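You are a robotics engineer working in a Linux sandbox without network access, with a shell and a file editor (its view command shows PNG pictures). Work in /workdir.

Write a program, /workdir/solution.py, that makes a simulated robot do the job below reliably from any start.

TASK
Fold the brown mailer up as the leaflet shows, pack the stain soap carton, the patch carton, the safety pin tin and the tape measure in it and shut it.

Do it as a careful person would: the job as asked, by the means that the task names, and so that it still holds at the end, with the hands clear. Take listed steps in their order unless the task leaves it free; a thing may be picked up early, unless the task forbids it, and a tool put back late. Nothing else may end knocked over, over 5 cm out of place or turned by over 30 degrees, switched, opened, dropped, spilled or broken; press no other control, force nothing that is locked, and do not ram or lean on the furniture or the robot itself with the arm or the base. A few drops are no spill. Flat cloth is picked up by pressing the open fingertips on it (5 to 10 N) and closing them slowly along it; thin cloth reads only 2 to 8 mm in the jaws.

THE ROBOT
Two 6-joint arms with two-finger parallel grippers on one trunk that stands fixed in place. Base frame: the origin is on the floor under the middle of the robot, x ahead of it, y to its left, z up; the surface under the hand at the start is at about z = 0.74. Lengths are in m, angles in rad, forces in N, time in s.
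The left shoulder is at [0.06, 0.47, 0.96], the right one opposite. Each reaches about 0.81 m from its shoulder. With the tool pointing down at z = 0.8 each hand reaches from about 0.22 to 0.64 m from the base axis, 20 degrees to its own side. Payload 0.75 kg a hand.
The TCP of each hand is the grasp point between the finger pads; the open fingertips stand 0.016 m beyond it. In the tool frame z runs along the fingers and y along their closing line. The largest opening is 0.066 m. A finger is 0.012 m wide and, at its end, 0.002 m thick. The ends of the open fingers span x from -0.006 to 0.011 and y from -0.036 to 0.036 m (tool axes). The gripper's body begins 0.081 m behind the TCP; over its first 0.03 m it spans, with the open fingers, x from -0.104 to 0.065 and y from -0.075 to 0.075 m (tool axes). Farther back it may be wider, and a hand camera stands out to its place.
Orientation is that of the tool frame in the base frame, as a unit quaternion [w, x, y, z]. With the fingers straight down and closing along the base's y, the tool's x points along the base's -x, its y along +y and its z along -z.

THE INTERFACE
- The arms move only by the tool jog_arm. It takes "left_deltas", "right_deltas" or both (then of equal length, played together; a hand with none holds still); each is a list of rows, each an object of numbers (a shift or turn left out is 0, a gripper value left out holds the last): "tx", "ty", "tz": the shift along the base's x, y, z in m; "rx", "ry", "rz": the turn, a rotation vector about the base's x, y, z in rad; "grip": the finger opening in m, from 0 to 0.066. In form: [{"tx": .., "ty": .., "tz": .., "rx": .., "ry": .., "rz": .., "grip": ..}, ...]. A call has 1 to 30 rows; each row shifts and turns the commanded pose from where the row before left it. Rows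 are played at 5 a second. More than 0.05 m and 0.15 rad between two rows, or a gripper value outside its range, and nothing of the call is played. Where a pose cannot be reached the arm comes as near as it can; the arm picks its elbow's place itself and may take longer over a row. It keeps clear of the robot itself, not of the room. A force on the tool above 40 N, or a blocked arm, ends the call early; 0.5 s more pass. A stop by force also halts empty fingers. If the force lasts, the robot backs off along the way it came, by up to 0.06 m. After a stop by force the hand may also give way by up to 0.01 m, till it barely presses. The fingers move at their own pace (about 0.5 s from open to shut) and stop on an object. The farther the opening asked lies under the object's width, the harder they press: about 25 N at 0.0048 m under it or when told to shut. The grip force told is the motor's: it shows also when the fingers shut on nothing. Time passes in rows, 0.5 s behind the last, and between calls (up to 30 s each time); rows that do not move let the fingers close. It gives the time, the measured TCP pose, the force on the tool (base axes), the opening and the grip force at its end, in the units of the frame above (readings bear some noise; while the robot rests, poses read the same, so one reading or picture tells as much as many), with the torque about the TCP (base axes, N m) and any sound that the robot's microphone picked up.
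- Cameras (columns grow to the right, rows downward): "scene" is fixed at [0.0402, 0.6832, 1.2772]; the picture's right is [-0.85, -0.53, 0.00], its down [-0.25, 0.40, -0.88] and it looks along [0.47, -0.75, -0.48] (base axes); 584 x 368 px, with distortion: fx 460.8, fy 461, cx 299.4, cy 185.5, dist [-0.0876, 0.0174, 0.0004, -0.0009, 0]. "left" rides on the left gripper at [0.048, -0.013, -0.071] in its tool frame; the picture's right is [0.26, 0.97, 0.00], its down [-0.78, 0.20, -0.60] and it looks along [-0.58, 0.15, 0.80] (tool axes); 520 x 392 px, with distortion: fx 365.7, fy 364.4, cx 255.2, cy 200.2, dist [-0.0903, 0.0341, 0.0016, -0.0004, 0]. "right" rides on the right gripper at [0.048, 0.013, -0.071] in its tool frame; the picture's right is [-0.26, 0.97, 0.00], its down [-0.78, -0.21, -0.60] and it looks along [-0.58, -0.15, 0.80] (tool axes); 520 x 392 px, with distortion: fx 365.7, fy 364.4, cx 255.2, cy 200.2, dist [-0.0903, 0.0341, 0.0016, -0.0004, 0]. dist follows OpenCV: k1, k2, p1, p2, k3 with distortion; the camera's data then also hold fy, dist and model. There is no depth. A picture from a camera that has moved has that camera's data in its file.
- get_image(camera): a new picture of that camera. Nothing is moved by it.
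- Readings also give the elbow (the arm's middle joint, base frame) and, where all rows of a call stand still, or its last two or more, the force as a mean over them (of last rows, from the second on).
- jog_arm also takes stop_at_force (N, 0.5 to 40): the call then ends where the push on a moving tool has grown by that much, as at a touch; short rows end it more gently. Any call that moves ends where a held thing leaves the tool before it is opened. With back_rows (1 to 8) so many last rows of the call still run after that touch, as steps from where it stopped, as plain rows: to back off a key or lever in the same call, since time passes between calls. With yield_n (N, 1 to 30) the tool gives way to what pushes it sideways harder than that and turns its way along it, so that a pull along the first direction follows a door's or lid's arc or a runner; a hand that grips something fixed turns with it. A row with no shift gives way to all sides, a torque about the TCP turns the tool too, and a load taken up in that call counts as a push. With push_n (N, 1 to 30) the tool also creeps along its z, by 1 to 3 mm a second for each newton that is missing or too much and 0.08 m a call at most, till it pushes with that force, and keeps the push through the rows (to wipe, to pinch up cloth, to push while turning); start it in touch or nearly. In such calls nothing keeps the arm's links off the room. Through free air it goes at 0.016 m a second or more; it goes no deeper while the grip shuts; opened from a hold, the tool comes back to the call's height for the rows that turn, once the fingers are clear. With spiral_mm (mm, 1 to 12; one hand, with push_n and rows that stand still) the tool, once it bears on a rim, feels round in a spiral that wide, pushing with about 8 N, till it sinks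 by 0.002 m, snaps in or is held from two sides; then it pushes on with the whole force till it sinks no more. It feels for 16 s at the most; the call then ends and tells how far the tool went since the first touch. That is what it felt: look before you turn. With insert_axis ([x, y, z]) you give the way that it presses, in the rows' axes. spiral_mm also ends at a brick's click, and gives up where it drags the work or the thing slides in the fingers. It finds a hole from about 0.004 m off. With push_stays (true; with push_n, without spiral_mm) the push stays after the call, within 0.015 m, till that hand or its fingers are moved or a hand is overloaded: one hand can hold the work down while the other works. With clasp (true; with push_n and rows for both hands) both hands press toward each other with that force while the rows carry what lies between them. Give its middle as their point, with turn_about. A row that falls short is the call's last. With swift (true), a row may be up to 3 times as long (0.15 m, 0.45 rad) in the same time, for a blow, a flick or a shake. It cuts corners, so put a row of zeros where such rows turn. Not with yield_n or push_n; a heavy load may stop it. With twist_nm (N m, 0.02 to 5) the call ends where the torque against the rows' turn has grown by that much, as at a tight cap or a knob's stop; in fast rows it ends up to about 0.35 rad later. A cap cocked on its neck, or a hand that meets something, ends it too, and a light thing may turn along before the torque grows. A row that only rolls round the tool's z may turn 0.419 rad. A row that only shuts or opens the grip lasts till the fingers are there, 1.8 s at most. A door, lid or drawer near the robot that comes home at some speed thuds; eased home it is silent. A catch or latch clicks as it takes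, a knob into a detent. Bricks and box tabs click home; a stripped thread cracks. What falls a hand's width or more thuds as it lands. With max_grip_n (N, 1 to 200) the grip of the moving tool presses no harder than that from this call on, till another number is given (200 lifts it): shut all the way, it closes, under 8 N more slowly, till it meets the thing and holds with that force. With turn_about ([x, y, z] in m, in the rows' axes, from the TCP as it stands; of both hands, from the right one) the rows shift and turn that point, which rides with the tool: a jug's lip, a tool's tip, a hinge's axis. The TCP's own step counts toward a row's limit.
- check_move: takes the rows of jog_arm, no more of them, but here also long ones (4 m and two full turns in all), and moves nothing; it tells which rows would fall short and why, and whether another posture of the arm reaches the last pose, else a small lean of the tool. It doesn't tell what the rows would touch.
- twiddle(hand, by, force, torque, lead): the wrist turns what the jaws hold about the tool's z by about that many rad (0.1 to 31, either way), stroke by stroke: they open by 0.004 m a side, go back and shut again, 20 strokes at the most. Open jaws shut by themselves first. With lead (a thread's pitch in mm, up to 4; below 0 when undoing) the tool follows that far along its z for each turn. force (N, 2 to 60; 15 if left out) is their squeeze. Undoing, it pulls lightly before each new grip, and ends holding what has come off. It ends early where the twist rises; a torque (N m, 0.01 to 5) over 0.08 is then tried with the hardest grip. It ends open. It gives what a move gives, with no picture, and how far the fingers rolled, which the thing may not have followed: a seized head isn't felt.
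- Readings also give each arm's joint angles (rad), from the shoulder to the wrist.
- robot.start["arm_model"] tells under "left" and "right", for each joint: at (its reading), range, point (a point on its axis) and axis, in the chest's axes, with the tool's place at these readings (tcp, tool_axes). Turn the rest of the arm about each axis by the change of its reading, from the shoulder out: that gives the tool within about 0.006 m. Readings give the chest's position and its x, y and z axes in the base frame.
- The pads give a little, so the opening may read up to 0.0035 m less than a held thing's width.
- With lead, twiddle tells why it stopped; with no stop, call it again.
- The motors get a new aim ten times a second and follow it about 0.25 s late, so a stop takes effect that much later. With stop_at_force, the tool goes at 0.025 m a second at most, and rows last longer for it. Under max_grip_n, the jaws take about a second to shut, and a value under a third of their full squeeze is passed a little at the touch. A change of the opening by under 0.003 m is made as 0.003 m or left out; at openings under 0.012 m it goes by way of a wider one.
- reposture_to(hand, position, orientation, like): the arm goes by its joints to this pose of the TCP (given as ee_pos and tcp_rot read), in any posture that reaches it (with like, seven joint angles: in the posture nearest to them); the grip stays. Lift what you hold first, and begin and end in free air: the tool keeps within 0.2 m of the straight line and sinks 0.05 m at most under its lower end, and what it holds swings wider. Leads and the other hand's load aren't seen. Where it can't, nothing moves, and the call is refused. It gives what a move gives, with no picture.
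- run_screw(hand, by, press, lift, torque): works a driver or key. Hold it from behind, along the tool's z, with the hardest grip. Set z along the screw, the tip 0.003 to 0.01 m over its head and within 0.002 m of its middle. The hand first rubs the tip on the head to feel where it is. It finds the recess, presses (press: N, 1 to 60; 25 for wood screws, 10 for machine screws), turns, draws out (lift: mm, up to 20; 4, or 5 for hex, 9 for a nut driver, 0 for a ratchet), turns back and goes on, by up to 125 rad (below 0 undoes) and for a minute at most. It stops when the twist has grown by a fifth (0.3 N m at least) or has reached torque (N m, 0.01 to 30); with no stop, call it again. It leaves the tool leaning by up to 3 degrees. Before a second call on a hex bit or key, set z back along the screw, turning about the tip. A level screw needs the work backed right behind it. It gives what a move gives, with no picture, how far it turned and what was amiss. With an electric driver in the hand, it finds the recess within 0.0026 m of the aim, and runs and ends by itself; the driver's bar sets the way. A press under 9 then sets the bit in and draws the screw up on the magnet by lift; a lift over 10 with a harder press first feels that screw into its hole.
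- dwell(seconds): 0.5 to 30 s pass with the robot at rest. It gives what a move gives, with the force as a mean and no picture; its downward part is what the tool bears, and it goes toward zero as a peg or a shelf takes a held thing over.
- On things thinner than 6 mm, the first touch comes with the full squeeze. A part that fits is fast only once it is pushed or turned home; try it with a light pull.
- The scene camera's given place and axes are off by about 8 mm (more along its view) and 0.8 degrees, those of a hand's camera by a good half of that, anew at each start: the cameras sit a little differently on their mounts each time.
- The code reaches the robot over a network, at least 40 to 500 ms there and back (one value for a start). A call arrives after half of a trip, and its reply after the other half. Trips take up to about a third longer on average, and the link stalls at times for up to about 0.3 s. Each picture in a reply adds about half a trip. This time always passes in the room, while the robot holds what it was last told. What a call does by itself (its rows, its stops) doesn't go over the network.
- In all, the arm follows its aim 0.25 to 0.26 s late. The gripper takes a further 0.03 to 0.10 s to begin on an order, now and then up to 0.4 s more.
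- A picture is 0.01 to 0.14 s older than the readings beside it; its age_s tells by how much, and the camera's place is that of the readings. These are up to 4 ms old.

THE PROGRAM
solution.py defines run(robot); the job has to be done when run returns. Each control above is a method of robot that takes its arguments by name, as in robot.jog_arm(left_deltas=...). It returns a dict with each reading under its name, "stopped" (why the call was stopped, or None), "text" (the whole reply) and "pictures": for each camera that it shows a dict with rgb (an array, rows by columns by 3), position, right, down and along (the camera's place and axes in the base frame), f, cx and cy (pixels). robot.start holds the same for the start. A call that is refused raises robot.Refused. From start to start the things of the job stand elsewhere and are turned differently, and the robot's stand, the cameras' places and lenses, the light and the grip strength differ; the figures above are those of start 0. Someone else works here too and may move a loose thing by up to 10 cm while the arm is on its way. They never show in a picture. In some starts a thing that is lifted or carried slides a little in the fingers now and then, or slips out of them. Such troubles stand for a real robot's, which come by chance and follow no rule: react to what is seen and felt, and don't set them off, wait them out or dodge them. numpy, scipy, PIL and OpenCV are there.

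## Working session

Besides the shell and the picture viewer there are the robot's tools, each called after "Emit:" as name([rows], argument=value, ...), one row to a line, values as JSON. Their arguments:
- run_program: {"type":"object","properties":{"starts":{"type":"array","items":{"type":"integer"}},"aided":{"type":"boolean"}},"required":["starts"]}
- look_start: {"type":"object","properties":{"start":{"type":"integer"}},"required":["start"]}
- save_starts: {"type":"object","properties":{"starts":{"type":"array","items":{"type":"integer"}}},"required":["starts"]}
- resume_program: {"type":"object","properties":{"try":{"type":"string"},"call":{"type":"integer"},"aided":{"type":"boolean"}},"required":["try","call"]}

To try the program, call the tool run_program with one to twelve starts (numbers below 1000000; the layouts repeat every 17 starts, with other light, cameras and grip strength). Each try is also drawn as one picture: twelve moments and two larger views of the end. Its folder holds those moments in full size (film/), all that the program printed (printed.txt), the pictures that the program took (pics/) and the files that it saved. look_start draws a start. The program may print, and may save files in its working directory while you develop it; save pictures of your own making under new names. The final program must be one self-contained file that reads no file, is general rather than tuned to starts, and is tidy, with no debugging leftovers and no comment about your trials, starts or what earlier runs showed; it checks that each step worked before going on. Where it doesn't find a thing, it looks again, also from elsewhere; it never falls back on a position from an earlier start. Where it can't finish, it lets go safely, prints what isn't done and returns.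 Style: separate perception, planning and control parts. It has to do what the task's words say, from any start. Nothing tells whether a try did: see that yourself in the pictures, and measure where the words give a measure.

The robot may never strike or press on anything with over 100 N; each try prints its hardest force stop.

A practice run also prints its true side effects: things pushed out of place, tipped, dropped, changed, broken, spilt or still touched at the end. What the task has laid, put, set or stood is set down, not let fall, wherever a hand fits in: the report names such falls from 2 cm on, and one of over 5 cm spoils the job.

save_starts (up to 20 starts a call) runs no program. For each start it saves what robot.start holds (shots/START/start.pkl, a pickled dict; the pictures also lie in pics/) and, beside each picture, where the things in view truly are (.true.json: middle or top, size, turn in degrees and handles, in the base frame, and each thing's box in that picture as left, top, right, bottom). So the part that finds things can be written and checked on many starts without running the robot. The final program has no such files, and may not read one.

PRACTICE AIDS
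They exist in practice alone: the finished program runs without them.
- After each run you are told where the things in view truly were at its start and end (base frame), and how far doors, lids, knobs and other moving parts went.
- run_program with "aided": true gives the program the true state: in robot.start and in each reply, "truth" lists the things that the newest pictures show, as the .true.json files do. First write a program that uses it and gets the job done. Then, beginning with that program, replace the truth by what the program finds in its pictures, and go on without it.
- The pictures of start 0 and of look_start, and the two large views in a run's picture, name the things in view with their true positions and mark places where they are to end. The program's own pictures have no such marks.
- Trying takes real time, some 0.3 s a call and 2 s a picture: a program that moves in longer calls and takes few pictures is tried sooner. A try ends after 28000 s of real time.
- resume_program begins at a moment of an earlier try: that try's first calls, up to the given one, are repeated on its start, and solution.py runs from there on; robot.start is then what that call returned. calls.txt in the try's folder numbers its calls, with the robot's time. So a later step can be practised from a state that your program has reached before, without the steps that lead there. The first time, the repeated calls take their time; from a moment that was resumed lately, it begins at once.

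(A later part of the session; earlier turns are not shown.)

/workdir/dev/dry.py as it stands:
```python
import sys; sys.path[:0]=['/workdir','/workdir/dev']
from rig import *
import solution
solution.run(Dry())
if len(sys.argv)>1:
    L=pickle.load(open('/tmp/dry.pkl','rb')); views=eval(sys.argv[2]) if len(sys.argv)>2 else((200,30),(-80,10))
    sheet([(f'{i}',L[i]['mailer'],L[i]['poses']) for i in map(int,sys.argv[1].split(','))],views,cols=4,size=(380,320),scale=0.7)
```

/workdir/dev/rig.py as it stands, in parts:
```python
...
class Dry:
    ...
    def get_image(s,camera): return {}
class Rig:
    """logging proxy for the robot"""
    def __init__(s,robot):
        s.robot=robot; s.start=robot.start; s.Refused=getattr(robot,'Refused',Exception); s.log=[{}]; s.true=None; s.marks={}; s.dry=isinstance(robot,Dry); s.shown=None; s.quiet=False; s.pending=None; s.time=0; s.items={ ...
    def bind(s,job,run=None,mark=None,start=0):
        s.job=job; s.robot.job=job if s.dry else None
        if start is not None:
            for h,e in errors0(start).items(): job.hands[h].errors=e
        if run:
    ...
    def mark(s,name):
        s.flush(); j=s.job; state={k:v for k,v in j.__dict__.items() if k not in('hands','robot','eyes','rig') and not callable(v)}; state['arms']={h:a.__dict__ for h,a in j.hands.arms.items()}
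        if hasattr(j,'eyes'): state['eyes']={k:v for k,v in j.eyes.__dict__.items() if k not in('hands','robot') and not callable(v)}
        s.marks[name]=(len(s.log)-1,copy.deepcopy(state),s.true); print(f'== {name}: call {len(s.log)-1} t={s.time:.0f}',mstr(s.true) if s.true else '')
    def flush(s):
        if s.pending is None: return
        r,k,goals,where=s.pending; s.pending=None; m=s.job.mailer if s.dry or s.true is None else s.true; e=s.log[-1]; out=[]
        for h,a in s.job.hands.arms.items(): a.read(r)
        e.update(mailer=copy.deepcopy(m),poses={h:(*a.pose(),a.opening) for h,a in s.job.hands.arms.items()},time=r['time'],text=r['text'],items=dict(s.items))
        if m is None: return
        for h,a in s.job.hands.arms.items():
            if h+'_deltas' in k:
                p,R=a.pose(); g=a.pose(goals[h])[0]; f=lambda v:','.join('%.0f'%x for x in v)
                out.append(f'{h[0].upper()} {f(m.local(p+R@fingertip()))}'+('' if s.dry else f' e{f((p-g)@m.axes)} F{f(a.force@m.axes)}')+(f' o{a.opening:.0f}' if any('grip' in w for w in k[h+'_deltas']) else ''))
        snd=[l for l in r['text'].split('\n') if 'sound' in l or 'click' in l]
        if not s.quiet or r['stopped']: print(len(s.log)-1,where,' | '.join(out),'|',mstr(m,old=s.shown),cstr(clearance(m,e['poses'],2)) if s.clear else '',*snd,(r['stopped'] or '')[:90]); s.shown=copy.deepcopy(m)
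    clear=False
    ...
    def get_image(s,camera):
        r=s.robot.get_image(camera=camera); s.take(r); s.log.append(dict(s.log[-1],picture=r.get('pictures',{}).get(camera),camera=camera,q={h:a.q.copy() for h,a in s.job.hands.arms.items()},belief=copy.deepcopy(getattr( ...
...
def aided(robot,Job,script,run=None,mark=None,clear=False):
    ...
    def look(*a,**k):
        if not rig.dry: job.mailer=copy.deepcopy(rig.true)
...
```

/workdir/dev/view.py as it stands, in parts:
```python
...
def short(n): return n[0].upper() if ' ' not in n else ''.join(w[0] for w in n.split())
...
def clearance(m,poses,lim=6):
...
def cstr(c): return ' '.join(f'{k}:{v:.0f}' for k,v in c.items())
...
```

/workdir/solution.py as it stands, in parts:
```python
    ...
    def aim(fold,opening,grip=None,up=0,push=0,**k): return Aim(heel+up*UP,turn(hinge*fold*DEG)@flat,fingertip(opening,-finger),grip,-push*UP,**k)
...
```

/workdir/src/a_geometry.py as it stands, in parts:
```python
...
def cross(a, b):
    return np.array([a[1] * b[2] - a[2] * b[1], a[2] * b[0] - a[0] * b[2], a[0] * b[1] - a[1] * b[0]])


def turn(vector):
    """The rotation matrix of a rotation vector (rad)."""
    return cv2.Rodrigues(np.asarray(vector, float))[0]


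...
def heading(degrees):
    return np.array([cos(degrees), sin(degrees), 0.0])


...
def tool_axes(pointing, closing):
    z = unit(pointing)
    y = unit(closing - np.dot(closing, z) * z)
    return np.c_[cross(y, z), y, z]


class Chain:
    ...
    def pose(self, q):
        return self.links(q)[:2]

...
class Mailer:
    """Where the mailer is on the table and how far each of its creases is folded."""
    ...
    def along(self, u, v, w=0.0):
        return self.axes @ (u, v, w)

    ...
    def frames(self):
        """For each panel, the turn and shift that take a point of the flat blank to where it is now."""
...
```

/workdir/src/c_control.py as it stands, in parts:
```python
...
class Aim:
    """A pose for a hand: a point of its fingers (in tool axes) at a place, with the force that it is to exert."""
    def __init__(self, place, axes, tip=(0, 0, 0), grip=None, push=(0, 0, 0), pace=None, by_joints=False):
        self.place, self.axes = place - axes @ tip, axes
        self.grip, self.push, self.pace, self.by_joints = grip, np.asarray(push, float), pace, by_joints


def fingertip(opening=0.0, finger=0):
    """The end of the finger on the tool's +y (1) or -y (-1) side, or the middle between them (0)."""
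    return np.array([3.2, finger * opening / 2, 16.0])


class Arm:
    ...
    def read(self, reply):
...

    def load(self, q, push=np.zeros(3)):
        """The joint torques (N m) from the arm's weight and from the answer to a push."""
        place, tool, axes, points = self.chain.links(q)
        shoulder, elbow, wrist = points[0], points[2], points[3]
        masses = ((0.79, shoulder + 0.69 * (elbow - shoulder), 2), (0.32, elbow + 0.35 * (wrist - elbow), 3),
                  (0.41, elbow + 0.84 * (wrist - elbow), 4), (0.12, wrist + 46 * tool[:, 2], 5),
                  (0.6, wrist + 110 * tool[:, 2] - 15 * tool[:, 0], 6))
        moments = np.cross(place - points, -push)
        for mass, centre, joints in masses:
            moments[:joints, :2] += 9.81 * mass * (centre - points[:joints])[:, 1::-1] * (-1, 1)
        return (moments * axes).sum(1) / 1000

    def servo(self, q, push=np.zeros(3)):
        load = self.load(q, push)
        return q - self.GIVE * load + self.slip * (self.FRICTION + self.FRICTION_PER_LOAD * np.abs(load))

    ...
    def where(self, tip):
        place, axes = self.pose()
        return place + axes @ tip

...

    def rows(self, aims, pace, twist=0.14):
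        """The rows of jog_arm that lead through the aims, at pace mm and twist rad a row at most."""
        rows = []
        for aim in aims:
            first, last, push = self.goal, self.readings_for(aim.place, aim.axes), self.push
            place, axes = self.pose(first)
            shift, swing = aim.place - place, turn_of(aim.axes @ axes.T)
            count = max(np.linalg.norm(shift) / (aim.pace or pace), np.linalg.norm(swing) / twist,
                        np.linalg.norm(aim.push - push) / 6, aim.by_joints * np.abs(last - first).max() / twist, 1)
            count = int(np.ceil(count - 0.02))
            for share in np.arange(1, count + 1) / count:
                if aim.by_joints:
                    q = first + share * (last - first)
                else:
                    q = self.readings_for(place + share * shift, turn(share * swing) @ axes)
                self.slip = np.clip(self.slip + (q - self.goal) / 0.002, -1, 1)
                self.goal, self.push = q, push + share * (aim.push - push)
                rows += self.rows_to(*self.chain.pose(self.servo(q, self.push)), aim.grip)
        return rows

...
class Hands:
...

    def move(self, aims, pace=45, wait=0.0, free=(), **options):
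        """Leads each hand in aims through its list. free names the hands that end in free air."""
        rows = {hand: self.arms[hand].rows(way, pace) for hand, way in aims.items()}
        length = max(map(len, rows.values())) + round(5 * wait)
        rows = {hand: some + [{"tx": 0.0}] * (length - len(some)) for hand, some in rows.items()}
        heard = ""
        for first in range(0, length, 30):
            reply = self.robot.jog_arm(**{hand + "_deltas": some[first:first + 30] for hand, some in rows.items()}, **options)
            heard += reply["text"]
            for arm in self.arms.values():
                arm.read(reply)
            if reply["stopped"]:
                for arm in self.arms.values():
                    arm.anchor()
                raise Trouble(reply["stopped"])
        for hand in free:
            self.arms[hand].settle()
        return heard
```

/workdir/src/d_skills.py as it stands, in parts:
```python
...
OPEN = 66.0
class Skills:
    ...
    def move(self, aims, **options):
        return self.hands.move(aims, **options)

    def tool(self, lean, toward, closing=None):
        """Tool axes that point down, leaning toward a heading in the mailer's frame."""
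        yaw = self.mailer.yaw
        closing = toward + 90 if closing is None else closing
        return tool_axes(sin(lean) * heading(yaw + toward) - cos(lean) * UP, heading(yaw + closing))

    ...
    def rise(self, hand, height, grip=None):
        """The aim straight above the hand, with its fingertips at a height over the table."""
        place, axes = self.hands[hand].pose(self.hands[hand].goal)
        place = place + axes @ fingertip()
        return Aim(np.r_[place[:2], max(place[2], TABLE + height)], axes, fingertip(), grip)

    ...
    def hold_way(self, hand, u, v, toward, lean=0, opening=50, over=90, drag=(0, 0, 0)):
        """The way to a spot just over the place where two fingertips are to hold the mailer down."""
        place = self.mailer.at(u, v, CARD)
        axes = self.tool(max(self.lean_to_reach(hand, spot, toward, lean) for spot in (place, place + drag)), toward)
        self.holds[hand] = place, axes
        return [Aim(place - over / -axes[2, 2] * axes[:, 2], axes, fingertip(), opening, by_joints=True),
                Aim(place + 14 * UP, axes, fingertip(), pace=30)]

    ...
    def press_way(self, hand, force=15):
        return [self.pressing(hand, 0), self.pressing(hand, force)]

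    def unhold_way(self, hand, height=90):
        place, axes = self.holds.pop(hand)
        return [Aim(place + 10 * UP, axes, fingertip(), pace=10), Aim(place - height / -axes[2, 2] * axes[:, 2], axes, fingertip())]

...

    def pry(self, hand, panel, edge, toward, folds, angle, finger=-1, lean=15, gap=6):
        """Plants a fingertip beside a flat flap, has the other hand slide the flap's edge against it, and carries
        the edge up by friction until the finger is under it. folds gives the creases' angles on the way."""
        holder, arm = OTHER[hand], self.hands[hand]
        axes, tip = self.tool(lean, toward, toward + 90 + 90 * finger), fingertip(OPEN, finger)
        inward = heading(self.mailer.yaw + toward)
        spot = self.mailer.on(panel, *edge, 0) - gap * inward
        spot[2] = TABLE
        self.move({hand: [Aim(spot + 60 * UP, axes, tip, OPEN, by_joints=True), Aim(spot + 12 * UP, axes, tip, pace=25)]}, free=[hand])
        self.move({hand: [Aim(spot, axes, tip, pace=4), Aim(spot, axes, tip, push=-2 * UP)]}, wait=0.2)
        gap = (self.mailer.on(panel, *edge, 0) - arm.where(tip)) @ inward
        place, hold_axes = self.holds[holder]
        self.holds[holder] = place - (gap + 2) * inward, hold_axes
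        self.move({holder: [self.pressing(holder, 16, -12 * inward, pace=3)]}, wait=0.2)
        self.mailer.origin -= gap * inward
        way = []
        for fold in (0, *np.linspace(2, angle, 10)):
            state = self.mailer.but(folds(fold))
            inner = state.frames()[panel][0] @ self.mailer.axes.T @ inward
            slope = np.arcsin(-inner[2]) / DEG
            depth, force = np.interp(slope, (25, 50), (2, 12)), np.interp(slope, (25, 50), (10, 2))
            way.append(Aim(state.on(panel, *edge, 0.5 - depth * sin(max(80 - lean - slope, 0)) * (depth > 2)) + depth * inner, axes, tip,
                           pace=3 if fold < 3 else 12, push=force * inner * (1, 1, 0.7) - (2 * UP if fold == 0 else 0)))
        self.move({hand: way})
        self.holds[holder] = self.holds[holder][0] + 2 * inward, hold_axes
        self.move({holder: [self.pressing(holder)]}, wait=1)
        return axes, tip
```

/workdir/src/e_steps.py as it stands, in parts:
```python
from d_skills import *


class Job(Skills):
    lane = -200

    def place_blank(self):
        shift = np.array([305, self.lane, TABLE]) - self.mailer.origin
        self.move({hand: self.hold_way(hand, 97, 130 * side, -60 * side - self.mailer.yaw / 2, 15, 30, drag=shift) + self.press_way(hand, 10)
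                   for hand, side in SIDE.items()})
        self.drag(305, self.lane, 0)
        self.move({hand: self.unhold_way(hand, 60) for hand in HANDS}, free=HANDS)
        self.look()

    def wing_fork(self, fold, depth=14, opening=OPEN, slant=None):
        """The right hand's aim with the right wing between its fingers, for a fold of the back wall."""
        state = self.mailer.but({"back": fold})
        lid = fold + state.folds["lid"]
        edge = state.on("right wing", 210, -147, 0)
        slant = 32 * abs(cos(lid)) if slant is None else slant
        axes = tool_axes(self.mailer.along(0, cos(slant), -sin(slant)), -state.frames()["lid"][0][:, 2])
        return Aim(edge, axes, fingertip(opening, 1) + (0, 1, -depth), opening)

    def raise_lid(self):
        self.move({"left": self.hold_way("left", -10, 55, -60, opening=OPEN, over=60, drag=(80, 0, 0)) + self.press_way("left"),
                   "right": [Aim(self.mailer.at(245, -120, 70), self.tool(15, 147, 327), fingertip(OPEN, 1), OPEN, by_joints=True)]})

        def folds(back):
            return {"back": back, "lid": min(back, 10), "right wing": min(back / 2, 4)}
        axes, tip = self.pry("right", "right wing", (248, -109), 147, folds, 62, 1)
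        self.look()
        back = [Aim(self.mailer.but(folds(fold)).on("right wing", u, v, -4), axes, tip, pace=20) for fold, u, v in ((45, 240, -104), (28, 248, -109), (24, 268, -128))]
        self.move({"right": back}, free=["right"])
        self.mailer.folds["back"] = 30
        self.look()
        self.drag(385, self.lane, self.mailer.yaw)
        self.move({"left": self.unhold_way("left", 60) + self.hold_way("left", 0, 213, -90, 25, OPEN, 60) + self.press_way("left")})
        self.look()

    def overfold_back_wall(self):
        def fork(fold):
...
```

```bash
cd /workdir && python3 - <<'E'
s=open('src/c_control.py').read()
s=s.replace("self.place, self.axes = place - axes @ tip, axes","self.place, self.axes, self.tip = place - axes @ tip, axes, np.asarray(tip, float)")
s=s.replace("def load(self, q, push=np.zeros(3)):","def load(self, q, push=np.zeros(3), tip=np.zeros(3)):")
s=s.replace("moments = np.cross(place - points, -push)","moments = np.cross(place + tool @ tip - points, -push)")
s=s.replace("""def servo(self, q, push=np.zeros(3)):
        load = self.load(q, push)""","""def servo(self, q, push=np.zeros(3), tip=np.zeros(3)):
        load = self.load(q, push, tip)""")
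s=s.replace("self.servo(q, self.push)), aim.grip)","self.servo(q, self.push, aim.tip)), aim.grip)")
open('src/c_control.py','w').write(s)
E
python3 dev/dry.py 2>&1 | tail -2
```

```text
back A out -54.5 w 5.3 B out -10.1 w 23.7 side -0.0 op 48.0 F [-0. -0. 15.] 
off A out -60.0 w 63.0 B out 1.0 w 88.3 side -0.0 op 66.0 F [-0. -0. -0.] 
```

Emit:
resume_program(try="runs/019_start0", call=5, aided=true)

```text
start 0: the program ran to its end; ended at 43 s after 17 calls; force stops 0; side effects: none; picture: runs/021_start0/film.png
truly, at the start (base frame, m): brown mailer middle [0.346, -0.151, 0.741], turned -104.0 degrees; stain soap carton middle [0.353, 0.232, 0.757], turned 0.0 degrees; brown mailer inside top [0.35, -0.152, 0.743], turned -104.0 degrees; patch carton middle [0.475, 0.148, 0.756], turned 0.0 degrees; safety pin tin middle [0.353, 0.148, 0.757], turned -90.0 degrees; tape measure middle [0.477, 0.232, 0.756], turned 0.0 degrees; brown mailer front wall middle [0.251, -0.127, 0.741], turned to 0.0 degrees (shut 90.0, open 0.0); brown mailer left outer wall middle [0.379, -0.02, 0.741], turned to 0.0 degrees (shut 90.0, open 0.0); brown mailer back wall middle [0.441, -0.174, 0.741], turned to -0.0 degrees (shut 90.0, open 0.0); brown mailer left front ear middle [0.283, -0.002, 0.741], turned to -0.0 degrees (shut 90.0, open 0.0); brown mailer left wall top middle [0.387, 0.014, 0.741], turned to 0.0 degrees (shut 90.0, open 0.0); brown mailer left back ear middle [0.471, -0.048, 0.741], turned to 0.0 degrees (shut 90.0, open 0.0); brown mailer left inner wall middle [0.395, 0.047, 0.741], turned to 0.0 degrees (shut 90.0, open 0.0); brown mailer right outer wall middle [0.314, -0.282, 0.741], turned to 0.0 degrees (shut 90.0,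 open 0.0); brown mailer right back ear middle [0.409, -0.3, 0.741], turned to 0.0 degrees (shut 90.0, open 0.0); brown mailer right wall top middle [0.305, -0.316, 0.741], turned to 0.0 degrees (shut 90.0, open 0.0)
truly, at the end (base frame, m): brown mailer middle [0.317, -0.182, 0.742], turned -94.0 degrees; stain soap carton middle [0.353, 0.232, 0.757], turned 0.0 degrees; brown mailer inside top [0.321, -0.182, 0.743], turned -94.0 degrees; patch carton middle [0.475, 0.148, 0.756], turned 0.0 degrees; safety pin tin middle [0.353, 0.148, 0.757], turned -90.0 degrees; tape measure middle [0.477, 0.232, 0.756], turned 0.0 degrees; brown mailer right inner wall middle [0.301, -0.385, 0.747], turned to 11.1 degrees (shut 90.0, open 0.0); brown mailer right wall top middle [0.304, -0.351, 0.742], turned to -1.2 degrees (shut 90.0, open 0.0); brown mailer right outer wall middle [0.307, -0.316, 0.742], turned to 0.1 degrees (shut 90.0, open 0.0); brown mailer right front ear middle [0.211, -0.304, 0.742], turned to 0.0 degrees (shut 90.0, open 0.0); brown mailer right back ear middle [0.404, -0.319, 0.742], turned to 0.0 degrees (shut 90.0, open 0.0); goods board middle [0.415, 0.19, 0.744], turned -90.0 degrees; brown mailer right lid wing middle [0.504, -0.312, 0.742], turned to 0.0 degrees (shut 90.0, open 0.0); brown mailer front wall middle [0.22, -0.174, 0.742], turned to -0.0 degrees (shut 90.0, open 0.0); brown mailer back wall middle [0.415, -0.189, 0.742], turned to -0.0 degrees (shut 90.0, open 0.0); brown mailer left inner wall middle [0.333, 0.022, 0.742], turned to 0.0 degrees (shut 90.0, open 0.0)
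truly, parts that move: brown mailer front wall turns from 90 (shut) to 0 (open) degrees: 0 at the start, 0 to 0 on the way, -0 at the end; brown mailer left outer wall turns from 90 (shut) to 0 (open) degrees: 0 at the start, 0 to 0 on the way, 0 at the end; brown mailer back wall turns from 90 (shut) to 0 (open) degrees: -0 at the start, -0 to -0 on the way, -0 at the end; brown mailer left front ear turns from 90 (shut) to 0 (open) degrees: -0 at the start, -0 to -0 on the way, -0 at the end; brown mailer left wall top turns from 90 (shut) to 0 (open) degrees: 0 at the start, 0 to 0 on the way, 0 at the end; brown mailer left back ear turns from 90 (shut) to 0 (open) degrees: 0 at the start, 0 to 0 on the way, 0 at the end; brown mailer left inner wall turns from 90 (shut) to 0 (open) degrees: 0 at the start, 0 to 0 on the way, 0 at the end; brown mailer right outer wall turns from 90 (shut) to 0 (open) degrees: 0 at the start, 0 to 0.1 on the way, 0.1 at the end
['', 'rton', 'inside', '', 'n', '', 'right lid wing', 'right back ear', '', 'lid', 'back wall', 'right outer wall', 'right wall top', 'right inner wall', 'tuck flap', 'left inner wall']
over A out -52.4 w 15.4 B out 9.6 w 13.1 side -2.4 op 62.0 F [ 1.2 -0.3  1.4] 
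press A out -52.1 w 2.8 B out 9.5 w 0.6 side -3.4 op 61.6 F [-1.5 -2.  11.7] 
squeeze A out -51.5 w 2.7 B out -2.7 w 1.1 side -3.1 op 48.8 F [-3.9 -1.8  9. ] 
10 A out -51.9 w 2.9 B out -3.1 w 1.6 side -3.2 op 48.8 F [-4.2 -1.9  8.9] rw=11
50 A out -52.3 w 4.3 B out -23.1 w 38.4 side -2.3 op 44.9 F [-3.7 -3.2  6.4] 
back A out -52.0 w 3.3 B out -10.7 w 20.9 side -2.4 op 44.9 F [ 2.2  1.7 10. ] 
off A out -52.6 w 62.2 B out 4.3 w 85.8 side -2.0 op 61.6 F [ 0.  -0.1 -2.4] 
== wing: call 15 t=29 @314,-184,-3.7 
over A out -59.1 w 17.2 B out 6.4 w 14.8 side -2.2 op 65.5 F [1.5 0.7 0.7] @314,-184,-3.7 
press A out -58.8 w 1.8 B out 7.1 w -0.4 side -3.1 op 65.9 F [-0.1  1.2  3. ] @314,-184,-3.7 
squeeze A out -57.9 w 2.2 B out -0.3 w 0.3 side -3.6 op 57.7 F [-1.5 -1.9  5.6] 
10 A out -57.2 w 2.1 B out -0.6 w 0.4 side -3.7 op 56.6 F [-3.  -0.8  7.4] @315,-185,-4.3 rt=3 ri=9
50 A out -56.8 w 4.1 B out -18.2 w 34.4 side -3.0 op 49.1 F [-2.6 -2.   3.2] @315,-185,-4.2 ri=12
back A out -56.4 w 2.7 B out -8.9 w 15.3 side -2.7 op 49.1 F [-0.8  2.6  7.5] @315,-185,-4.2 rt=-2 ri=10
off A out -46.4 w 59.9 B out 18.0 w 74.0 side -3.2 op 65.9 F [-1.4  0.2 -3.2] @317,-182,-4.5 rt=-1 ri=11
```

```bash
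cd /workdir && cat > solution.py <<'E'
import sys; sys.path[:0]=['/workdir/src','/workdir/dev']
from rig import *
from e_steps import *
np.set_printoptions(precision=1,suppress=True)
def pry1(j,rig,hand,panel,edge,outward,depth,tilts,finger,dip=2,P=15,Fs=8,gap=6,side=0,**opt):
    m=j.mailer=copy.deepcopy(rig.true); arm=j.hands[hand]; out=heading(m.yaw+outward); hinge=cross(out,UP)
    span=min(depth+3,OPEN-gap); heel=m.on(panel,*edge,CARD)-span*out
    flat=turn(out*side*DEG)@tool_axes(-UP,finger*out)
    def aim(fold,opening,grip=None,up=0,push=0,**k): return Aim(heel+up*UP,turn(hinge*fold*DEG)@flat,fingertip(opening,-finger),grip,-push*UP,**k)
    def show(tag):
        t=rig.true; R,o=t.frames()[panel]; h=heading(outward); A=(arm.where(fingertip(arm.opening,-finger))-o)@R-np.r_[edge,0]; B=(arm.where(fingertip(arm.opening,finger))-o)@R-np.r_[edge,0]
        print(tag,'t %.1f A %.1f w %.1f B %.1f w %.1f side %.1f'%(rig.time,A@h,A[2],B@h,B[2],B@cross(UP,h)),'op %.1f'%arm.opening,'Fz',arm.force[2],'g',rig.last[hand+'_grasp_force'],{short(k):v for k,v in t.folds.items() if abs(v-m.folds[k])>0.4})
    print(panel,dip,P,Fs)
    j.move({hand:[aim(-dip,span+gap,span+gap,60,by_joints=True),aim(-dip,span+gap,up=12,pace=25)]},free=[hand],max_grip_n=Fs)
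    j.move({hand:[aim(-dip,span+gap,pace=6),aim(-dip,span+gap,push=P),aim(-dip,span,span-14,push=P)]},wait=0.8); show('squeeze')
    for f in tilts:
        j.move({hand:[aim(f,span,push=P)]},**opt); show(f)
    j.move({hand:[aim(f,span+6,span+6,push=P),aim(f,span+6,up=60)]},free=[hand]); show('off')
def script(j,rig):
    rig.quiet=True
    j.move({'left':[Aim(np.array([300,200,900.]),j.tool(20,-40),by_joints=True)],'right':[Aim(j.mailer.at(150,-120,130),tool_axes(-UP,heading(90)),fingertip(),by_joints=True)]})
    r=rig.get_image('right'); rig.mark('ready')
    pry1(j,rig,'right','right wing',(210,-147),-90,55,(16,16,16,16),-1,dip=3,P=15,Fs=8)
    pry1(j,rig,'right','right back ear',(91,-160.8),-90,60.8,(16,16,16,16),-1,dip=3,P=15,Fs=8)
    pry1(j,rig,'right','right inner',(0,-232.4),-90,59.3,(16,16,16,16),-1,dip=3,P=24,Fs=16)
def run(robot): aided(robot,Job,script,19,'placed')
E
sed -i 's/s.flush(); r=s.robot.jog_arm(\*\*k); s.log.append({}); s.take(r); s.time=r\[.time.\]/s.flush(); r=s.last=s.robot.jog_arm(**k); s.log.append({}); s.take(r); s.time=r["time"]/' dev/rig.py; python3 dev/dry.py 2>&1 | tail -2
```

```text
16 t 36.5 A -53.3 w 4.9 B -9.1 w 17.6 side -0.0 op 46.0 Fz 24.0 g 0 {}
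off t 38.4 A -60.0 w 63.0 B 3.4 w 81.2 side -0.0 op 66.0 Fz -0.0 g 0 {}
```

Emit:
resume_program(try="runs/019_start0", call=5, aided=true)

```text
start 0: the program ran to its end; ended at 49 s after 23 calls; force stops 0; side effects: none; picture: runs/022_start0/film.png
truly, at the start (base frame, m): brown mailer middle [0.346, -0.151, 0.741], turned -104.0 degrees; stain soap carton middle [0.353, 0.232, 0.757], turned 0.0 degrees; brown mailer inside top [0.35, -0.152, 0.743], turned -104.0 degrees; patch carton middle [0.475, 0.148, 0.756], turned 0.0 degrees; safety pin tin middle [0.353, 0.148, 0.757], turned -90.0 degrees; tape measure middle [0.477, 0.232, 0.756], turned 0.0 degrees; brown mailer front wall middle [0.251, -0.127, 0.741], turned to 0.0 degrees (shut 90.0, open 0.0); brown mailer left outer wall middle [0.379, -0.02, 0.741], turned to 0.0 degrees (shut 90.0, open 0.0); brown mailer back wall middle [0.441, -0.174, 0.741], turned to -0.0 degrees (shut 90.0, open 0.0); brown mailer left front ear middle [0.283, -0.002, 0.741], turned to -0.0 degrees (shut 90.0, open 0.0); brown mailer left wall top middle [0.387, 0.014, 0.741], turned to 0.0 degrees (shut 90.0, open 0.0); brown mailer left back ear middle [0.471, -0.048, 0.741], turned to 0.0 degrees (shut 90.0, open 0.0); brown mailer left inner wall middle [0.395, 0.047, 0.741], turned to 0.0 degrees (shut 90.0, open 0.0); brown mailer right outer wall middle [0.314, -0.282, 0.741], turned to 0.0 degrees (shut 90.0, open 0.0); brown mailer right back ear middle [0.409, -0.3, 0.741], turned to 0.0 degrees (shut 90.0, open 0.0); brown mailer right wall top middle [0.305, -0.316, 0.741], turned to 0.0 degrees (shut 90.0, open 0.0)
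truly, at the end (base frame, m): brown mailer middle [0.315, -0.178, 0.742], turned -95.0 degrees; stain soap carton middle [0.353, 0.232, 0.757], turned 0.0 degrees; brown mailer inside top [0.319, -0.178, 0.743], turned -95.0 degrees; patch carton middle [0.475, 0.148, 0.756], turned 0.0 degrees; safety pin tin middle [0.353, 0.148, 0.757], turned -90.0 degrees; tape measure middle [0.477, 0.232, 0.756], turned 0.0 degrees; brown mailer right inner wall middle [0.297, -0.381, 0.743], turned to 3.7 degrees (shut 90.0, open 0.0); brown mailer right wall top middle [0.3, -0.347, 0.742], turned to -1.4 degrees (shut 90.0, open 0.0); brown mailer right outer wall middle [0.303, -0.312, 0.742], turned to 0.1 degrees (shut 90.0, open 0.0); brown mailer right back ear middle [0.4, -0.316, 0.744], turned to 4.3 degrees (shut 90.0, open 0.0); brown mailer right front ear middle [0.207, -0.298, 0.742], turned to 0.0 degrees (shut 90.0, open 0.0); goods board middle [0.415, 0.19, 0.744], turned -90.0 degrees; brown mailer right lid wing middle [0.5, -0.31, 0.743], turned to 3.8 degrees (shut 90.0, open 0.0); brown mailer left inner wall middle [0.334, 0.026, 0.742], turned to 0.0 degrees (shut 90.0, open 0.0); brown mailer back wall middle [0.413, -0.186, 0.742], turned to -0.0 degrees (shut 90.0, open 0.0); brown mailer front wall middle [0.218, -0.169, 0.742], turned to -0.0 degrees (shut 90.0, open 0.0)
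truly, parts that move: brown mailer front wall turns from 90 (shut) to 0 (open) degrees: 0 at the start, 0 to 0 on the way, -0 at the end; brown mailer left outer wall turns from 90 (shut) to 0 (open) degrees: 0 at the start, 0 to 0 on the way, 0 at the end; brown mailer back wall turns from 90 (shut) to 0 (open) degrees: -0 at the start, -0 to -0 on the way, -0 at the end; brown mailer left front ear turns from 90 (shut) to 0 (open) degrees: -0 at the start, -0 to -0 on the way, -0 at the end; brown mailer left wall top turns from 90 (shut) to 0 (open) degrees: 0 at the start, 0 to 0 on the way, 0 at the end; brown mailer left back ear turns from 90 (shut) to 0 (open) degrees: 0 at the start, 0 to 0 on the way, 0 at the end; brown mailer left inner wall turns from 90 (shut) to 0 (open) degrees: 0 at the start, 0 to 0 on the way, 0 at the end; brown mailer right outer wall turns from 90 (shut) to 0 (open) degrees: 0 at the start, 0 to 0.1 on the way, 0.1 at the end
== ready: call 7 t=15 @313,-185,-3.7 
right wing 3 15 8
squeeze t 20.0 A -52.7 w 2.8 B -3.2 w 0.6 side -4.0 op 49.5 Fz 12.08 g 6.7 {}
16 t 21.4 A -52.7 w 3.3 B -3.3 w 1.2 side -4.2 op 49.5 Fz 9.0 g 6.6 {'rw': 18.1}
16 t 22.4 A -52.5 w 3.2 B -3.1 w 1.2 side -4.2 op 49.5 Fz 8.78 g 6.4 {'rw': 18.3}
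16 t 23.5 A -53.0 w 3.3 B -3.5 w 1.4 side -4.2 op 49.5 Fz 9.06 g 6.8 {'rw': 18.3}
16 t 24.5 A -53.0 w 3.3 B -3.5 w 1.4 side -4.2 op 49.5 Fz 9.05 g 6.7 {'rw': 18.3}
off t 26.1 A -50.4 w 61.6 B 11.7 w 75.2 side -1.3 op 63.6 Fz -2.5 g 0.0 {'rw': 3.7}
right back ear 3 15 8
squeeze t 31.1 A -57.3 w 2.7 B -0.8 w -0.0 side 0.2 op 56.6 Fz 7.73 g 7.0 {}
16 t 32.5 A -56.4 w 3.0 B -0.2 w 0.5 side -0.6 op 56.2 Fz 8.9 g 6.4 {'rbe': 18.4}
16 t 33.5 A -56.5 w 3.1 B -0.3 w 0.5 side -0.6 op 56.2 Fz 9.61 g 6.3 {'rbe': 18.7}
16 t 34.5 A -56.4 w 3.1 B -0.2 w 0.5 side -0.7 op 56.2 Fz 9.41 g 6.5 {'rbe': 18.7}
16 t 35.6 A -56.4 w 3.3 B -0.3 w 0.7 side -0.2 op 56.2 Fz 9.22 g 6.2 {'rbe': 18.8}
off t 37.2 A -50.9 w 62.0 B 13.6 w 75.2 side -0.2 op 65.9 Fz -2.1 g 0.1 {'rbe': 4.3}
right inner 3 24 16
squeeze t 42.4 A -56.6 w 1.8 B -0.4 w -0.9 side -1.1 op 56.2 Fz 21.0 g 14.7 {'ri': 0.5}
16 t 43.8 A -56.7 w 2.3 B -0.5 w -0.4 side -1.6 op 56.2 Fz 18.2 g 14.7 {'ri': 18.1}
16 t 44.8 A -56.4 w 2.1 B -0.3 w -0.6 side -1.4 op 56.2 Fz 18.52 g 13.9 {'ri': 18.3}
16 t 45.8 A -56.4 w 2.2 B -0.7 w -0.5 side -1.5 op 55.8 Fz 19.06 g 13.8 {'ri': 18.3}
16 t 46.8 A -56.4 w 2.2 B -0.7 w -0.5 side -1.5 op 55.8 Fz 19.1 g 13.9 {'ri': 18.3}
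off t 48.6 A -55.8 w 62.1 B 8.3 w 77.6 side 1.9 op 65.9 Fz -3.2 g 0.1 {'rt': -1.4, 'ri': 3.7}
```

```bash
cd /workdir && python3 - <<'E'
s=open('src/c_control.py').read()
s=s.replace("def move(self, aims, pace=45, wait=0.0, free=(), **options):","def move(self, aims, pace=45, twist=0.14, wait=0.0, free=(), **options):")
s=s.replace("def rows(self, aims, pace, twist=0.14):","def rows(self, aims, pace, twist):").replace(".rows(way, pace)",".rows(way, pace, twist)")
open('src/c_control.py','w').write(s)
s=open('solution.py').read()
a=s.index("def script")
s=s[:a]+'''def script(j,rig):
    rig.quiet=True
    pry1(j,rig,'right','right wing',(210,-147),-90,55,(16,24,32,40,50),-1,dip=3,P=18,Fs=8)
    pry1(j,rig,'right','right back ear',(91,-160.8),-90,60.8,(50,),-1,dip=3,P=18,Fs=8)
    pry1(j,rig,'right','right inner',(0,-232.4),-90,59.3,(50,),-1,dip=3,P=18,Fs=8,twist=0.06)
def run(robot): aided(robot,Job,script,22,'ready')
'''
s=s.replace("    j.move({hand:[aim(f,span+6,span+6,push=P),aim(f,span+6,up=60)]},free=[hand]); show('off')","    j.move({hand:[aim(f*.45,span,push=P),aim(f*.45,span+6,span+6,push=P),aim(f*.45,span+6,up=60)]},free=[hand]); show('off')")
s=s.replace("j.move({hand:[aim(f,span,push=P)]},**opt)","j.move({hand:[aim(f,span,push=P)]},**opt)")
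open('solution.py','w').write(s)
E
python3 dev/dry.py 2>&1 | tail -2
```

```text
50 t 32.9 A -55.5 w 8.4 B -25.9 w 43.6 side -0.0 op 46.0 Fz 18.0 g 0 {}
off t 35.4 A -60.0 w 63.0 B 1.0 w 88.3 side -0.0 op 66.0 Fz -0.0 g 0 {}
```

Emit:
resume_program(try="runs/022_start0", call=7, aided=true)

```text
start 0: the program ran to its end; ended at 50 s after 16 calls; force stops 0; side effects: none; picture: runs/023_start0/film.png
truly, at the start (base frame, m): brown mailer middle [0.346, -0.151, 0.741], turned -104.0 degrees; stain soap carton middle [0.353, 0.232, 0.757], turned 0.0 degrees; brown mailer inside top [0.35, -0.152, 0.743], turned -104.0 degrees; patch carton middle [0.475, 0.148, 0.756], turned 0.0 degrees; safety pin tin middle [0.353, 0.148, 0.757], turned -90.0 degrees; tape measure middle [0.477, 0.232, 0.756], turned 0.0 degrees; brown mailer front wall middle [0.251, -0.127, 0.741], turned to 0.0 degrees (shut 90.0, open 0.0); brown mailer left outer wall middle [0.379, -0.02, 0.741], turned to 0.0 degrees (shut 90.0, open 0.0); brown mailer back wall middle [0.441, -0.174, 0.741], turned to -0.0 degrees (shut 90.0, open 0.0); brown mailer left front ear middle [0.283, -0.002, 0.741], turned to -0.0 degrees (shut 90.0, open 0.0); brown mailer left wall top middle [0.387, 0.014, 0.741], turned to 0.0 degrees (shut 90.0, open 0.0); brown mailer left back ear middle [0.471, -0.048, 0.741], turned to 0.0 degrees (shut 90.0, open 0.0); brown mailer left inner wall middle [0.395, 0.047, 0.741], turned to 0.0 degrees (shut 90.0, open 0.0); brown mailer right outer wall middle [0.314, -0.282, 0.741], turned to 0.0 degrees (shut 90.0, open 0.0); brown mailer right back ear middle [0.409, -0.3, 0.741], turned to 0.0 degrees (shut 90.0, open 0.0);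 brown mailer right wall top middle [0.305, -0.316, 0.741], turned to 0.0 degrees (shut 90.0, open 0.0)
truly, at the end (base frame, m): brown mailer middle [0.314, -0.185, 0.742], turned -94.0 degrees; stain soap carton middle [0.353, 0.232, 0.757], turned 0.0 degrees; brown mailer inside top [0.318, -0.185, 0.743], turned -94.0 degrees; patch carton middle [0.475, 0.148, 0.756], turned 0.0 degrees; safety pin tin middle [0.353, 0.148, 0.757], turned -90.0 degrees; tape measure middle [0.477, 0.232, 0.756], turned 0.0 degrees; brown mailer right inner wall middle [0.299, -0.387, 0.75], turned to 16.8 degrees (shut 90.0, open 0.0); brown mailer right wall top middle [0.301, -0.354, 0.742], turned to -1.4 degrees (shut 90.0, open 0.0); brown mailer right outer wall middle [0.304, -0.319, 0.742], turned to 0.1 degrees (shut 90.0, open 0.0); brown mailer right back ear middle [0.401, -0.321, 0.747], turned to 11.0 degrees (shut 90.0, open 0.0); brown mailer right front ear middle [0.208, -0.307, 0.742], turned to 0.0 degrees (shut 90.0, open 0.0); goods board middle [0.415, 0.19, 0.744], turned -90.0 degrees; brown mailer right lid wing middle [0.501, -0.313, 0.751], turned to 22.6 degrees (shut 90.0, open 0.0); brown mailer back wall middle [0.412, -0.192, 0.742], turned to -0.0 degrees (shut 90.0, open 0.0); brown mailer front wall middle [0.217, -0.177, 0.742], turned to -0.0 degrees (shut 90.0, open 0.0); brown mailer left inner wall middle [0.33, 0.019, 0.742], turned to 0.0 degrees (shut 90.0, open 0.0)
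truly, parts that move: brown mailer front wall turns from 90 (shut) to 0 (open) degrees: 0 at the start, 0 to 0 on the way, -0 at the end; brown mailer left outer wall turns from 90 (shut) to 0 (open) degrees: 0 at the start, 0 to 0 on the way, 0 at the end; brown mailer back wall turns from 90 (shut) to 0 (open) degrees: -0 at the start, -0 to -0 on the way, -0 at the end; brown mailer left front ear turns from 90 (shut) to 0 (open) degrees: -0 at the start, -0 to -0 on the way, -0 at the end; brown mailer left wall top turns from 90 (shut) to 0 (open) degrees: 0 at the start, 0 to 0 on the way, -0 at the end; brown mailer left back ear turns from 90 (shut) to 0 (open) degrees: 0 at the start, 0 to 0 on the way, 0 at the end; brown mailer left inner wall turns from 90 (shut) to 0 (open) degrees: 0 at the start, 0 to 0 on the way, 0 at the end; brown mailer right outer wall turns from 90 (shut) to 0 (open) degrees: 0 at the start, 0 to 0.1 on the way, 0.1 at the end
right wing 3 18 8
squeeze t 20.0 A -54.2 w 2.7 B -3.2 w 0.2 side -3.5 op 51.1 Fz 13.38 g 7.0 {}
16 t 21.6 A -53.7 w 3.5 B -3.1 w 1.2 side -3.2 op 50.7 Fz 8.6 g 8.1 {'rw': 18.8}
24 t 22.7 A -53.8 w 3.3 B -3.1 w 1.0 side -3.4 op 50.7 Fz 11.0 g 7.6 {'rw': 26.6}
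32 t 23.8 A -53.9 w 3.7 B -3.3 w 1.4 side -3.3 op 50.7 Fz 9.5 g 7.5 {'rw': 34.2}
40 t 24.8 A -53.5 w 4.0 B -2.8 w 1.8 side -3.1 op 50.7 Fz 9.2 g 6.9 {'rw': 42.0}
50 t 26.0 A -53.5 w 3.9 B -3.3 w 1.9 side -3.1 op 50.3 Fz 8.8 g 7.4 {'rw': 51.9}
off t 28.4 A -34.1 w 58.2 B 30.3 w 58.3 side -1.4 op 64.4 Fz -2.2 g 0.0 {'rw': 22.6}
right back ear 3 18 8
squeeze t 33.6 A -56.0 w 2.8 B -0.6 w 0.1 side -0.6 op 55.4 Fz 14.8 g 7.0 {}
50 t 36.4 A -55.4 w 3.6 B -0.0 w 1.5 side -1.2 op 55.4 Fz 13.5 g 7.3 {'rbe': 52.0}
off t 38.8 A -47.3 w 61.1 B 17.2 w 74.3 side -0.5 op 65.9 Fz -2.7 g 0.2 {'rbe': 11.0}
right inner 3 18 8
squeeze t 43.8 A -56.1 w 1.9 B -0.4 w -1.0 side -2.3 op 55.8 Fz 13.4 g 6.1 {}
50 t 47.8 A -55.6 w 3.4 B -0.3 w 0.7 side -2.7 op 55.4 Fz 13.7 g 7.5 {'rt': 0.9, 'ri': 51.4}
off t 50.3 A -44.6 w 59.0 B 20.8 w 67.1 side -0.6 op 65.9 Fz -2.8 g 0.0 {'rt': -1.4, 'ri': 16.8}
```

```bash
cd /workdir
python3 - <<'E'
s=open('src/d_skills.py').read()
a=s.index('    def pry(')
s=s[:a]+'''    def pry(self, hand, panel, edge, outward, depth, finger, angle=50, dip=3, gap=6):
        """One fingertip presses at a flat flap's crease, the other squeezes its edge, and the hand tilts.
        The crease keeps the flap off the table afterwards."""
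        out = heading(self.mailer.yaw + outward)
        span = min(depth + 1, OPEN - gap)
        heel = self.mailer.on(panel, *edge, CARD) - span * out

        def aim(tilt, opening, grip=None, back=0, force=0, **how):
            axes = turn(cross(out, UP) * tilt * DEG) @ tool_axes(-UP, finger * out)
            return Aim(heel - back * axes[:, 2], axes, fingertip(opening, -finger), grip, -force * UP, **how)

        wide = span + gap
        self.move({hand: [aim(-dip, wide, wide, 75, by_joints=True), aim(-dip, wide, back=12, pace=30)]}, free=[hand], max_grip_n=8)
        self.move({hand: [aim(-dip, wide, pace=6), aim(-dip, wide, force=18), aim(-dip, span, span - 16, force=18)]}, wait=0.6)
        self.move({hand: [aim(angle, span, force=18)]}, wait=0.6)
        held = self.hands[hand].opening > span - 12
        self.move({hand: [aim(angle, wide, wide, force=12), aim(angle, wide, back=8), aim(angle, wide, back=50)]}, free=[hand])
        self.mailer.folds[panel] = 0.55 * (angle - 9.5) * held
        return held
'''
open('src/d_skills.py','w').write(s)
open('src/e_steps.py','w').write('''from d_skills import *


class Job(Skills):
    lane = -200

    def wing_pinch(self, state, back=0, grip=None, depth=18, **how):
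        """The right hand's aim with the right wing between its fingers."""
        axes = state.frames()["right wing"][0]
        return Aim(state.on("right wing", 210, depth - back - 147), tool_axes(axes[:, 1], -axes[:, 2]), fingertip(), grip, **how)

    def raise_lid(self):
        self.pry("right", "right wing", (210, -147), -90, 55, -1)
        self.look()

        def state(back, wing):
            return self.mailer.but({"back": back, "lid": min(back, 6), "right wing": wing})
        self.move({"left": self.hold_way("left", -10, 60, -70, opening=50, over=60) + self.press_way("left"),
                   "right": [self.rise("right", 110), self.wing_pinch(state(0, 42), 45, 56, by_joints=True), self.wing_pinch(state(0, 42), 16)]}, free=["right"])
        self.move({"right": [self.wing_pinch(state(0, 42), pace=10), self.wing_pinch(state(0, 42), grip=0)]}, wait=0.6, max_grip_n=25)
        self.move({"right": [self.wing_pinch(state(*folds)) for folds in ((10, 36), (25, 28), (40, 20), (60, 10), (82, 0))]}, pace=30, wait=1)
        self.move({"right": [self.wing_pinch(state(*folds)) for folds in ((62, 5), (46, 10))]}, pace=30)
        self.move({"left": self.unhold_way("left", 60)}, free=["left"])
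        self.mailer = Mailer(385, self.lane, 0, state(46, 10).folds)
        self.move({"right": [self.wing_pinch(self.mailer)]}, pace=20)
        self.move({"right": [self.wing_pinch(self.mailer, grip=40), self.wing_pinch(self.mailer, 4), self.wing_pinch(self.mailer, 50)]}, free=["right"])
        self.look()

    def wing_fork(self, fold, depth=14, opening=OPEN, **how):
        """The right hand's aim with the right wing between its fingers, for a fold of the back wall."""
        state = self.mailer.but({"back": fold, "right wing": 0})
        slant = 30 * abs(cos(fold + state.folds["lid"]))
        axes = tool_axes(self.mailer.along(0, cos(slant), -sin(slant)), -state.frames()["lid"][0][:, 2])
        return Aim(state.on("right wing", 210, -147, 0), axes, fingertip(opening, 1) + (0, 1, -depth), opening, **how)

    def overfold_back_wall(self):
        def fork(fold):
            return self.wing_fork(fold, 22, np.interp(fold, (50, 90), (50, 20)))
        start = self.mailer.folds["back"] - 6
        self.move({"left": self.hold_way("left", 0, 205, -90, 25, OPEN, 60) + self.press_way("left"),
                   "right": [self.rise("right", 130), self.wing_fork(start, -35, 50, by_joints=True), self.wing_fork(start, -5, 50)]}, free=["right"])
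        self.mailer.folds["lid"] += 6
        self.move({"right": [fork(fold) for fold in (start, *np.linspace(start + 10, 146, 8))]}, pace=30, wait=3)
        self.mailer.folds["back"] = 146
        self.move({"right": [fork(fold) for fold in (130, 112)] + [self.wing_fork(92, 22, 40), self.wing_fork(90, -30, 40)]}, pace=30, free=["right"])
        self.mailer.folds["back"] = 86
        self.look()
''')
E
cat > solution.py <<'E'
import sys; sys.path[:0]=['/workdir/src','/workdir/dev']
from rig import *
from e_steps import *
def script(j,rig):
    j.look(); j.raise_lid(); rig.mark('carried')
    j.move({'right':[j.rise('right',150)]})
    j.pry('right','front',(-LID_U,-45),180,63,-1); j.look(); rig.mark('front')
    j.overfold_back_wall(); rig.mark('back')
def run(robot): aided(robot,Job,script,22,'ready')
E
python3 dev/dry.py 2>&1 | tail -32; python3 -c "
import numpy as np; np.set_printoptions(precision=3,suppress=True); print(np.load('dev/true_poses.npy'))"
```

```text
8 pry R 210,-123,13 o62 |   
9 pry R 210,-119,2 o40 |  r.fing-1~rw:-1 r.fing+1~rw:-0 
10 pry R 210,-109,24 |   
11 pry R 210,-73,59 o62 |   
12 raise_lid L -10,60,3 o50 | R 210,-131,37 o56 |  l.fing-1~base:-0 l.fing+1~base:-1 
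13 raise_lid L -10,60,3 | R 210,-131,37 o56 |  l.fing-1~base:-0 l.fing+1~base:-1 
14 raise_lid R 210,-120,26 o0 |  l.fing-1~base:-0 l.fing+1~base:-1 
15 raise_lid R 78,-129,144 |  l.fing-1~base:-0 l.fing+1~base:-1 
16 raise_lid R 155,-128,114 |  l.fing-1~base:-0 l.fing+1~base:-1 
17 raise_lid L -17,78,63 |   
18 raise_lid R 155,-128,114 | @385,-200,0.0 B=46 L=6 rw=10 r.fing-1~rw:-1 r.fing+1~rw:-1 
19 raise_lid R 148,-178,120 o40 |   
== carried: call 19 t=33 @313,-185,-3.7 
20 script R 148,-178,150 |   
21 pry R -103,-45,13 o66 |   
22 pry R -99,-45,1 o44 |  r.fing-1~F:-1 r.fing+1~F:-0 
23 pry R -89,-45,26 |   
24 pry R -52,-45,60 o66 |   
== front: call 24 t=47 @313,-185,-3.7 
25 overfold_b L 0,205,3 o66 | R 152,-145,117 o50 |  l.fing-1~li:-1 l.fing+1~li:-1 
26 overfold_b R -64,-132,49 o20 | L=12 l.fing-1~li:-1 l.fing+1~li:-1 
27 overfold_b R -64,-132,49 |  l.fing-1~li:-1 l.fing+1~li:-1 
28 overfold_b R 31,-177,142 o40 | B=146 l.fing-1~li:-1 l.fing+1~li:-1 
== back: call 28 t=62 @313,-185,-3.7 
[[ 0.346 -0.151 -0.242]
 [ 0.269 -0.055  0.112]
 [ 0.296 -0.13   0.095]
 [ 0.238 -0.177 -0.065]
 [ 0.307 -0.238 -0.039]
 [ 0.31  -0.204  0.105]
 [ 0.299 -0.215 -0.139]
 [ 0.248 -0.262 -0.036]
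 [ 0.344 -0.15  -0.317]
 [ 0.248 -0.172  0.049]
 [ 0.287 -0.244 -0.212]
 [ 0.308 -0.191 -0.208]
 [ 0.24  -0.155  0.174]
 [ 0.285 -0.07   0.   ]
 [ 0.298 -0.194  0.279]
 [ 0.272 -0.16  -0.042]
 [ 0.309 -0.248 -0.025]]
```

```bash
cd /workdir && python3 - <<'E'
s=open('dev/rig.py').read()
s=s.replace("class Rig:",'''TRACE={h:[] for h in HANDS}
_rows_to=Arm.rows_to
def rows_to(a,place,axes,grip):
    r=_rows_to(a,place,axes,grip)
    if grip is not None: a.asked=grip
    TRACE[a.hand]+=[(*a.pose(a.goal),max(getattr(a,'asked',66),3))]*len(r); return r
Arm.rows_to=rows_to
def swept(m,job,k,transit):
    n=max(len(v) for q,v in k.items() if 'deltas' in q); worst={}; T={}
    for h in HANDS: T[h]=TRACE[h][:n]; del TRACE[h][:n]
    for i in range(n):
        poses={h:T[h][min(i,len(T[h])-1)] if T[h] else (*job.hands[h].pose(),job.hands[h].opening) for h in HANDS}
        for c,d in clearance(m,poses,4).items():
            if ('fing' in c and d>-3 and c.split('~')[1] not in('beam','hand')) or (not transit and 'fing' in c and c.split('~')[1] not in('beam','hand')): continue
            if c not in worst or d<worst[c][0]: worst[c]=(d,i)
    return ' '.join(f'{c}:{d:.0f}@{i}' for c,(d,i) in worst.items())
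class Rig:''')
s=s.replace("cstr(clearance(m,e['poses'],2)) if s.clear else ''","s.sweep")
s=s.replace("        s.flush(); r=s.last=","        s.sweep=swept(s.job.mailer,s.job,k,True) if s.dry else ''\n        s.flush(); r=s.last=")
open('dev/rig.py','w').write(s)
E
python3 dev/dry.py 2>&1 | tail -32
```

```text
8 pry R 210,-123,13 o62 |   
9 pry R 210,-119,2 o40 |   
10 pry R 210,-109,24 |   
11 pry R 210,-73,59 o62 |   
12 raise_lid L -10,60,3 o50 | R 210,-131,37 o56 |   
13 raise_lid L -10,60,3 | R 210,-131,37 o56 |   
14 raise_lid R 210,-120,26 o0 |   
15 raise_lid R 78,-129,144 |   
16 raise_lid R 155,-128,114 |   
17 raise_lid L -17,78,63 |   
18 raise_lid R 155,-128,114 | @385,-200,0.0 B=46 L=6 rw=10  
19 raise_lid R 148,-178,120 o40 |   
== carried: call 19 t=33 @313,-185,-3.7 
20 script R 148,-178,150 |   
21 pry R -103,-45,13 o66 |   
22 pry R -99,-45,1 o44 |   
23 pry R -89,-45,26 |   
24 pry R -52,-45,60 o66 |   
== front: call 24 t=47 @313,-185,-3.7 
25 overfold_b L 0,205,3 o66 | R 152,-145,117 o50 |  r.rail~rw:-2@7 
26 overfold_b R -64,-132,49 o20 | L=12  
27 overfold_b R -64,-132,49 |   
28 overfold_b R 31,-177,142 o40 | B=146  
== back: call 28 t=62 @313,-185,-3.7 
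```

```bash
cd /workdir && sed -i 's/self.wing_fork(start, -35, 50, by_joints=True)/self.wing_fork(start, -70, 50, by_joints=True)/' src/e_steps.py && python3 dev/dry.py 2>&1 | tail -5
```

```text
25 overfold_b L 0,205,3 o66 | R 152,-145,117 o50 |  r.rail~rw:1@6 
26 overfold_b R -64,-132,49 o20 | L=12  
27 overfold_b R -64,-132,49 |   
28 overfold_b R 31,-177,142 o40 | B=146  
== back: call 28 t=62 @313,-185,-3.7 
```

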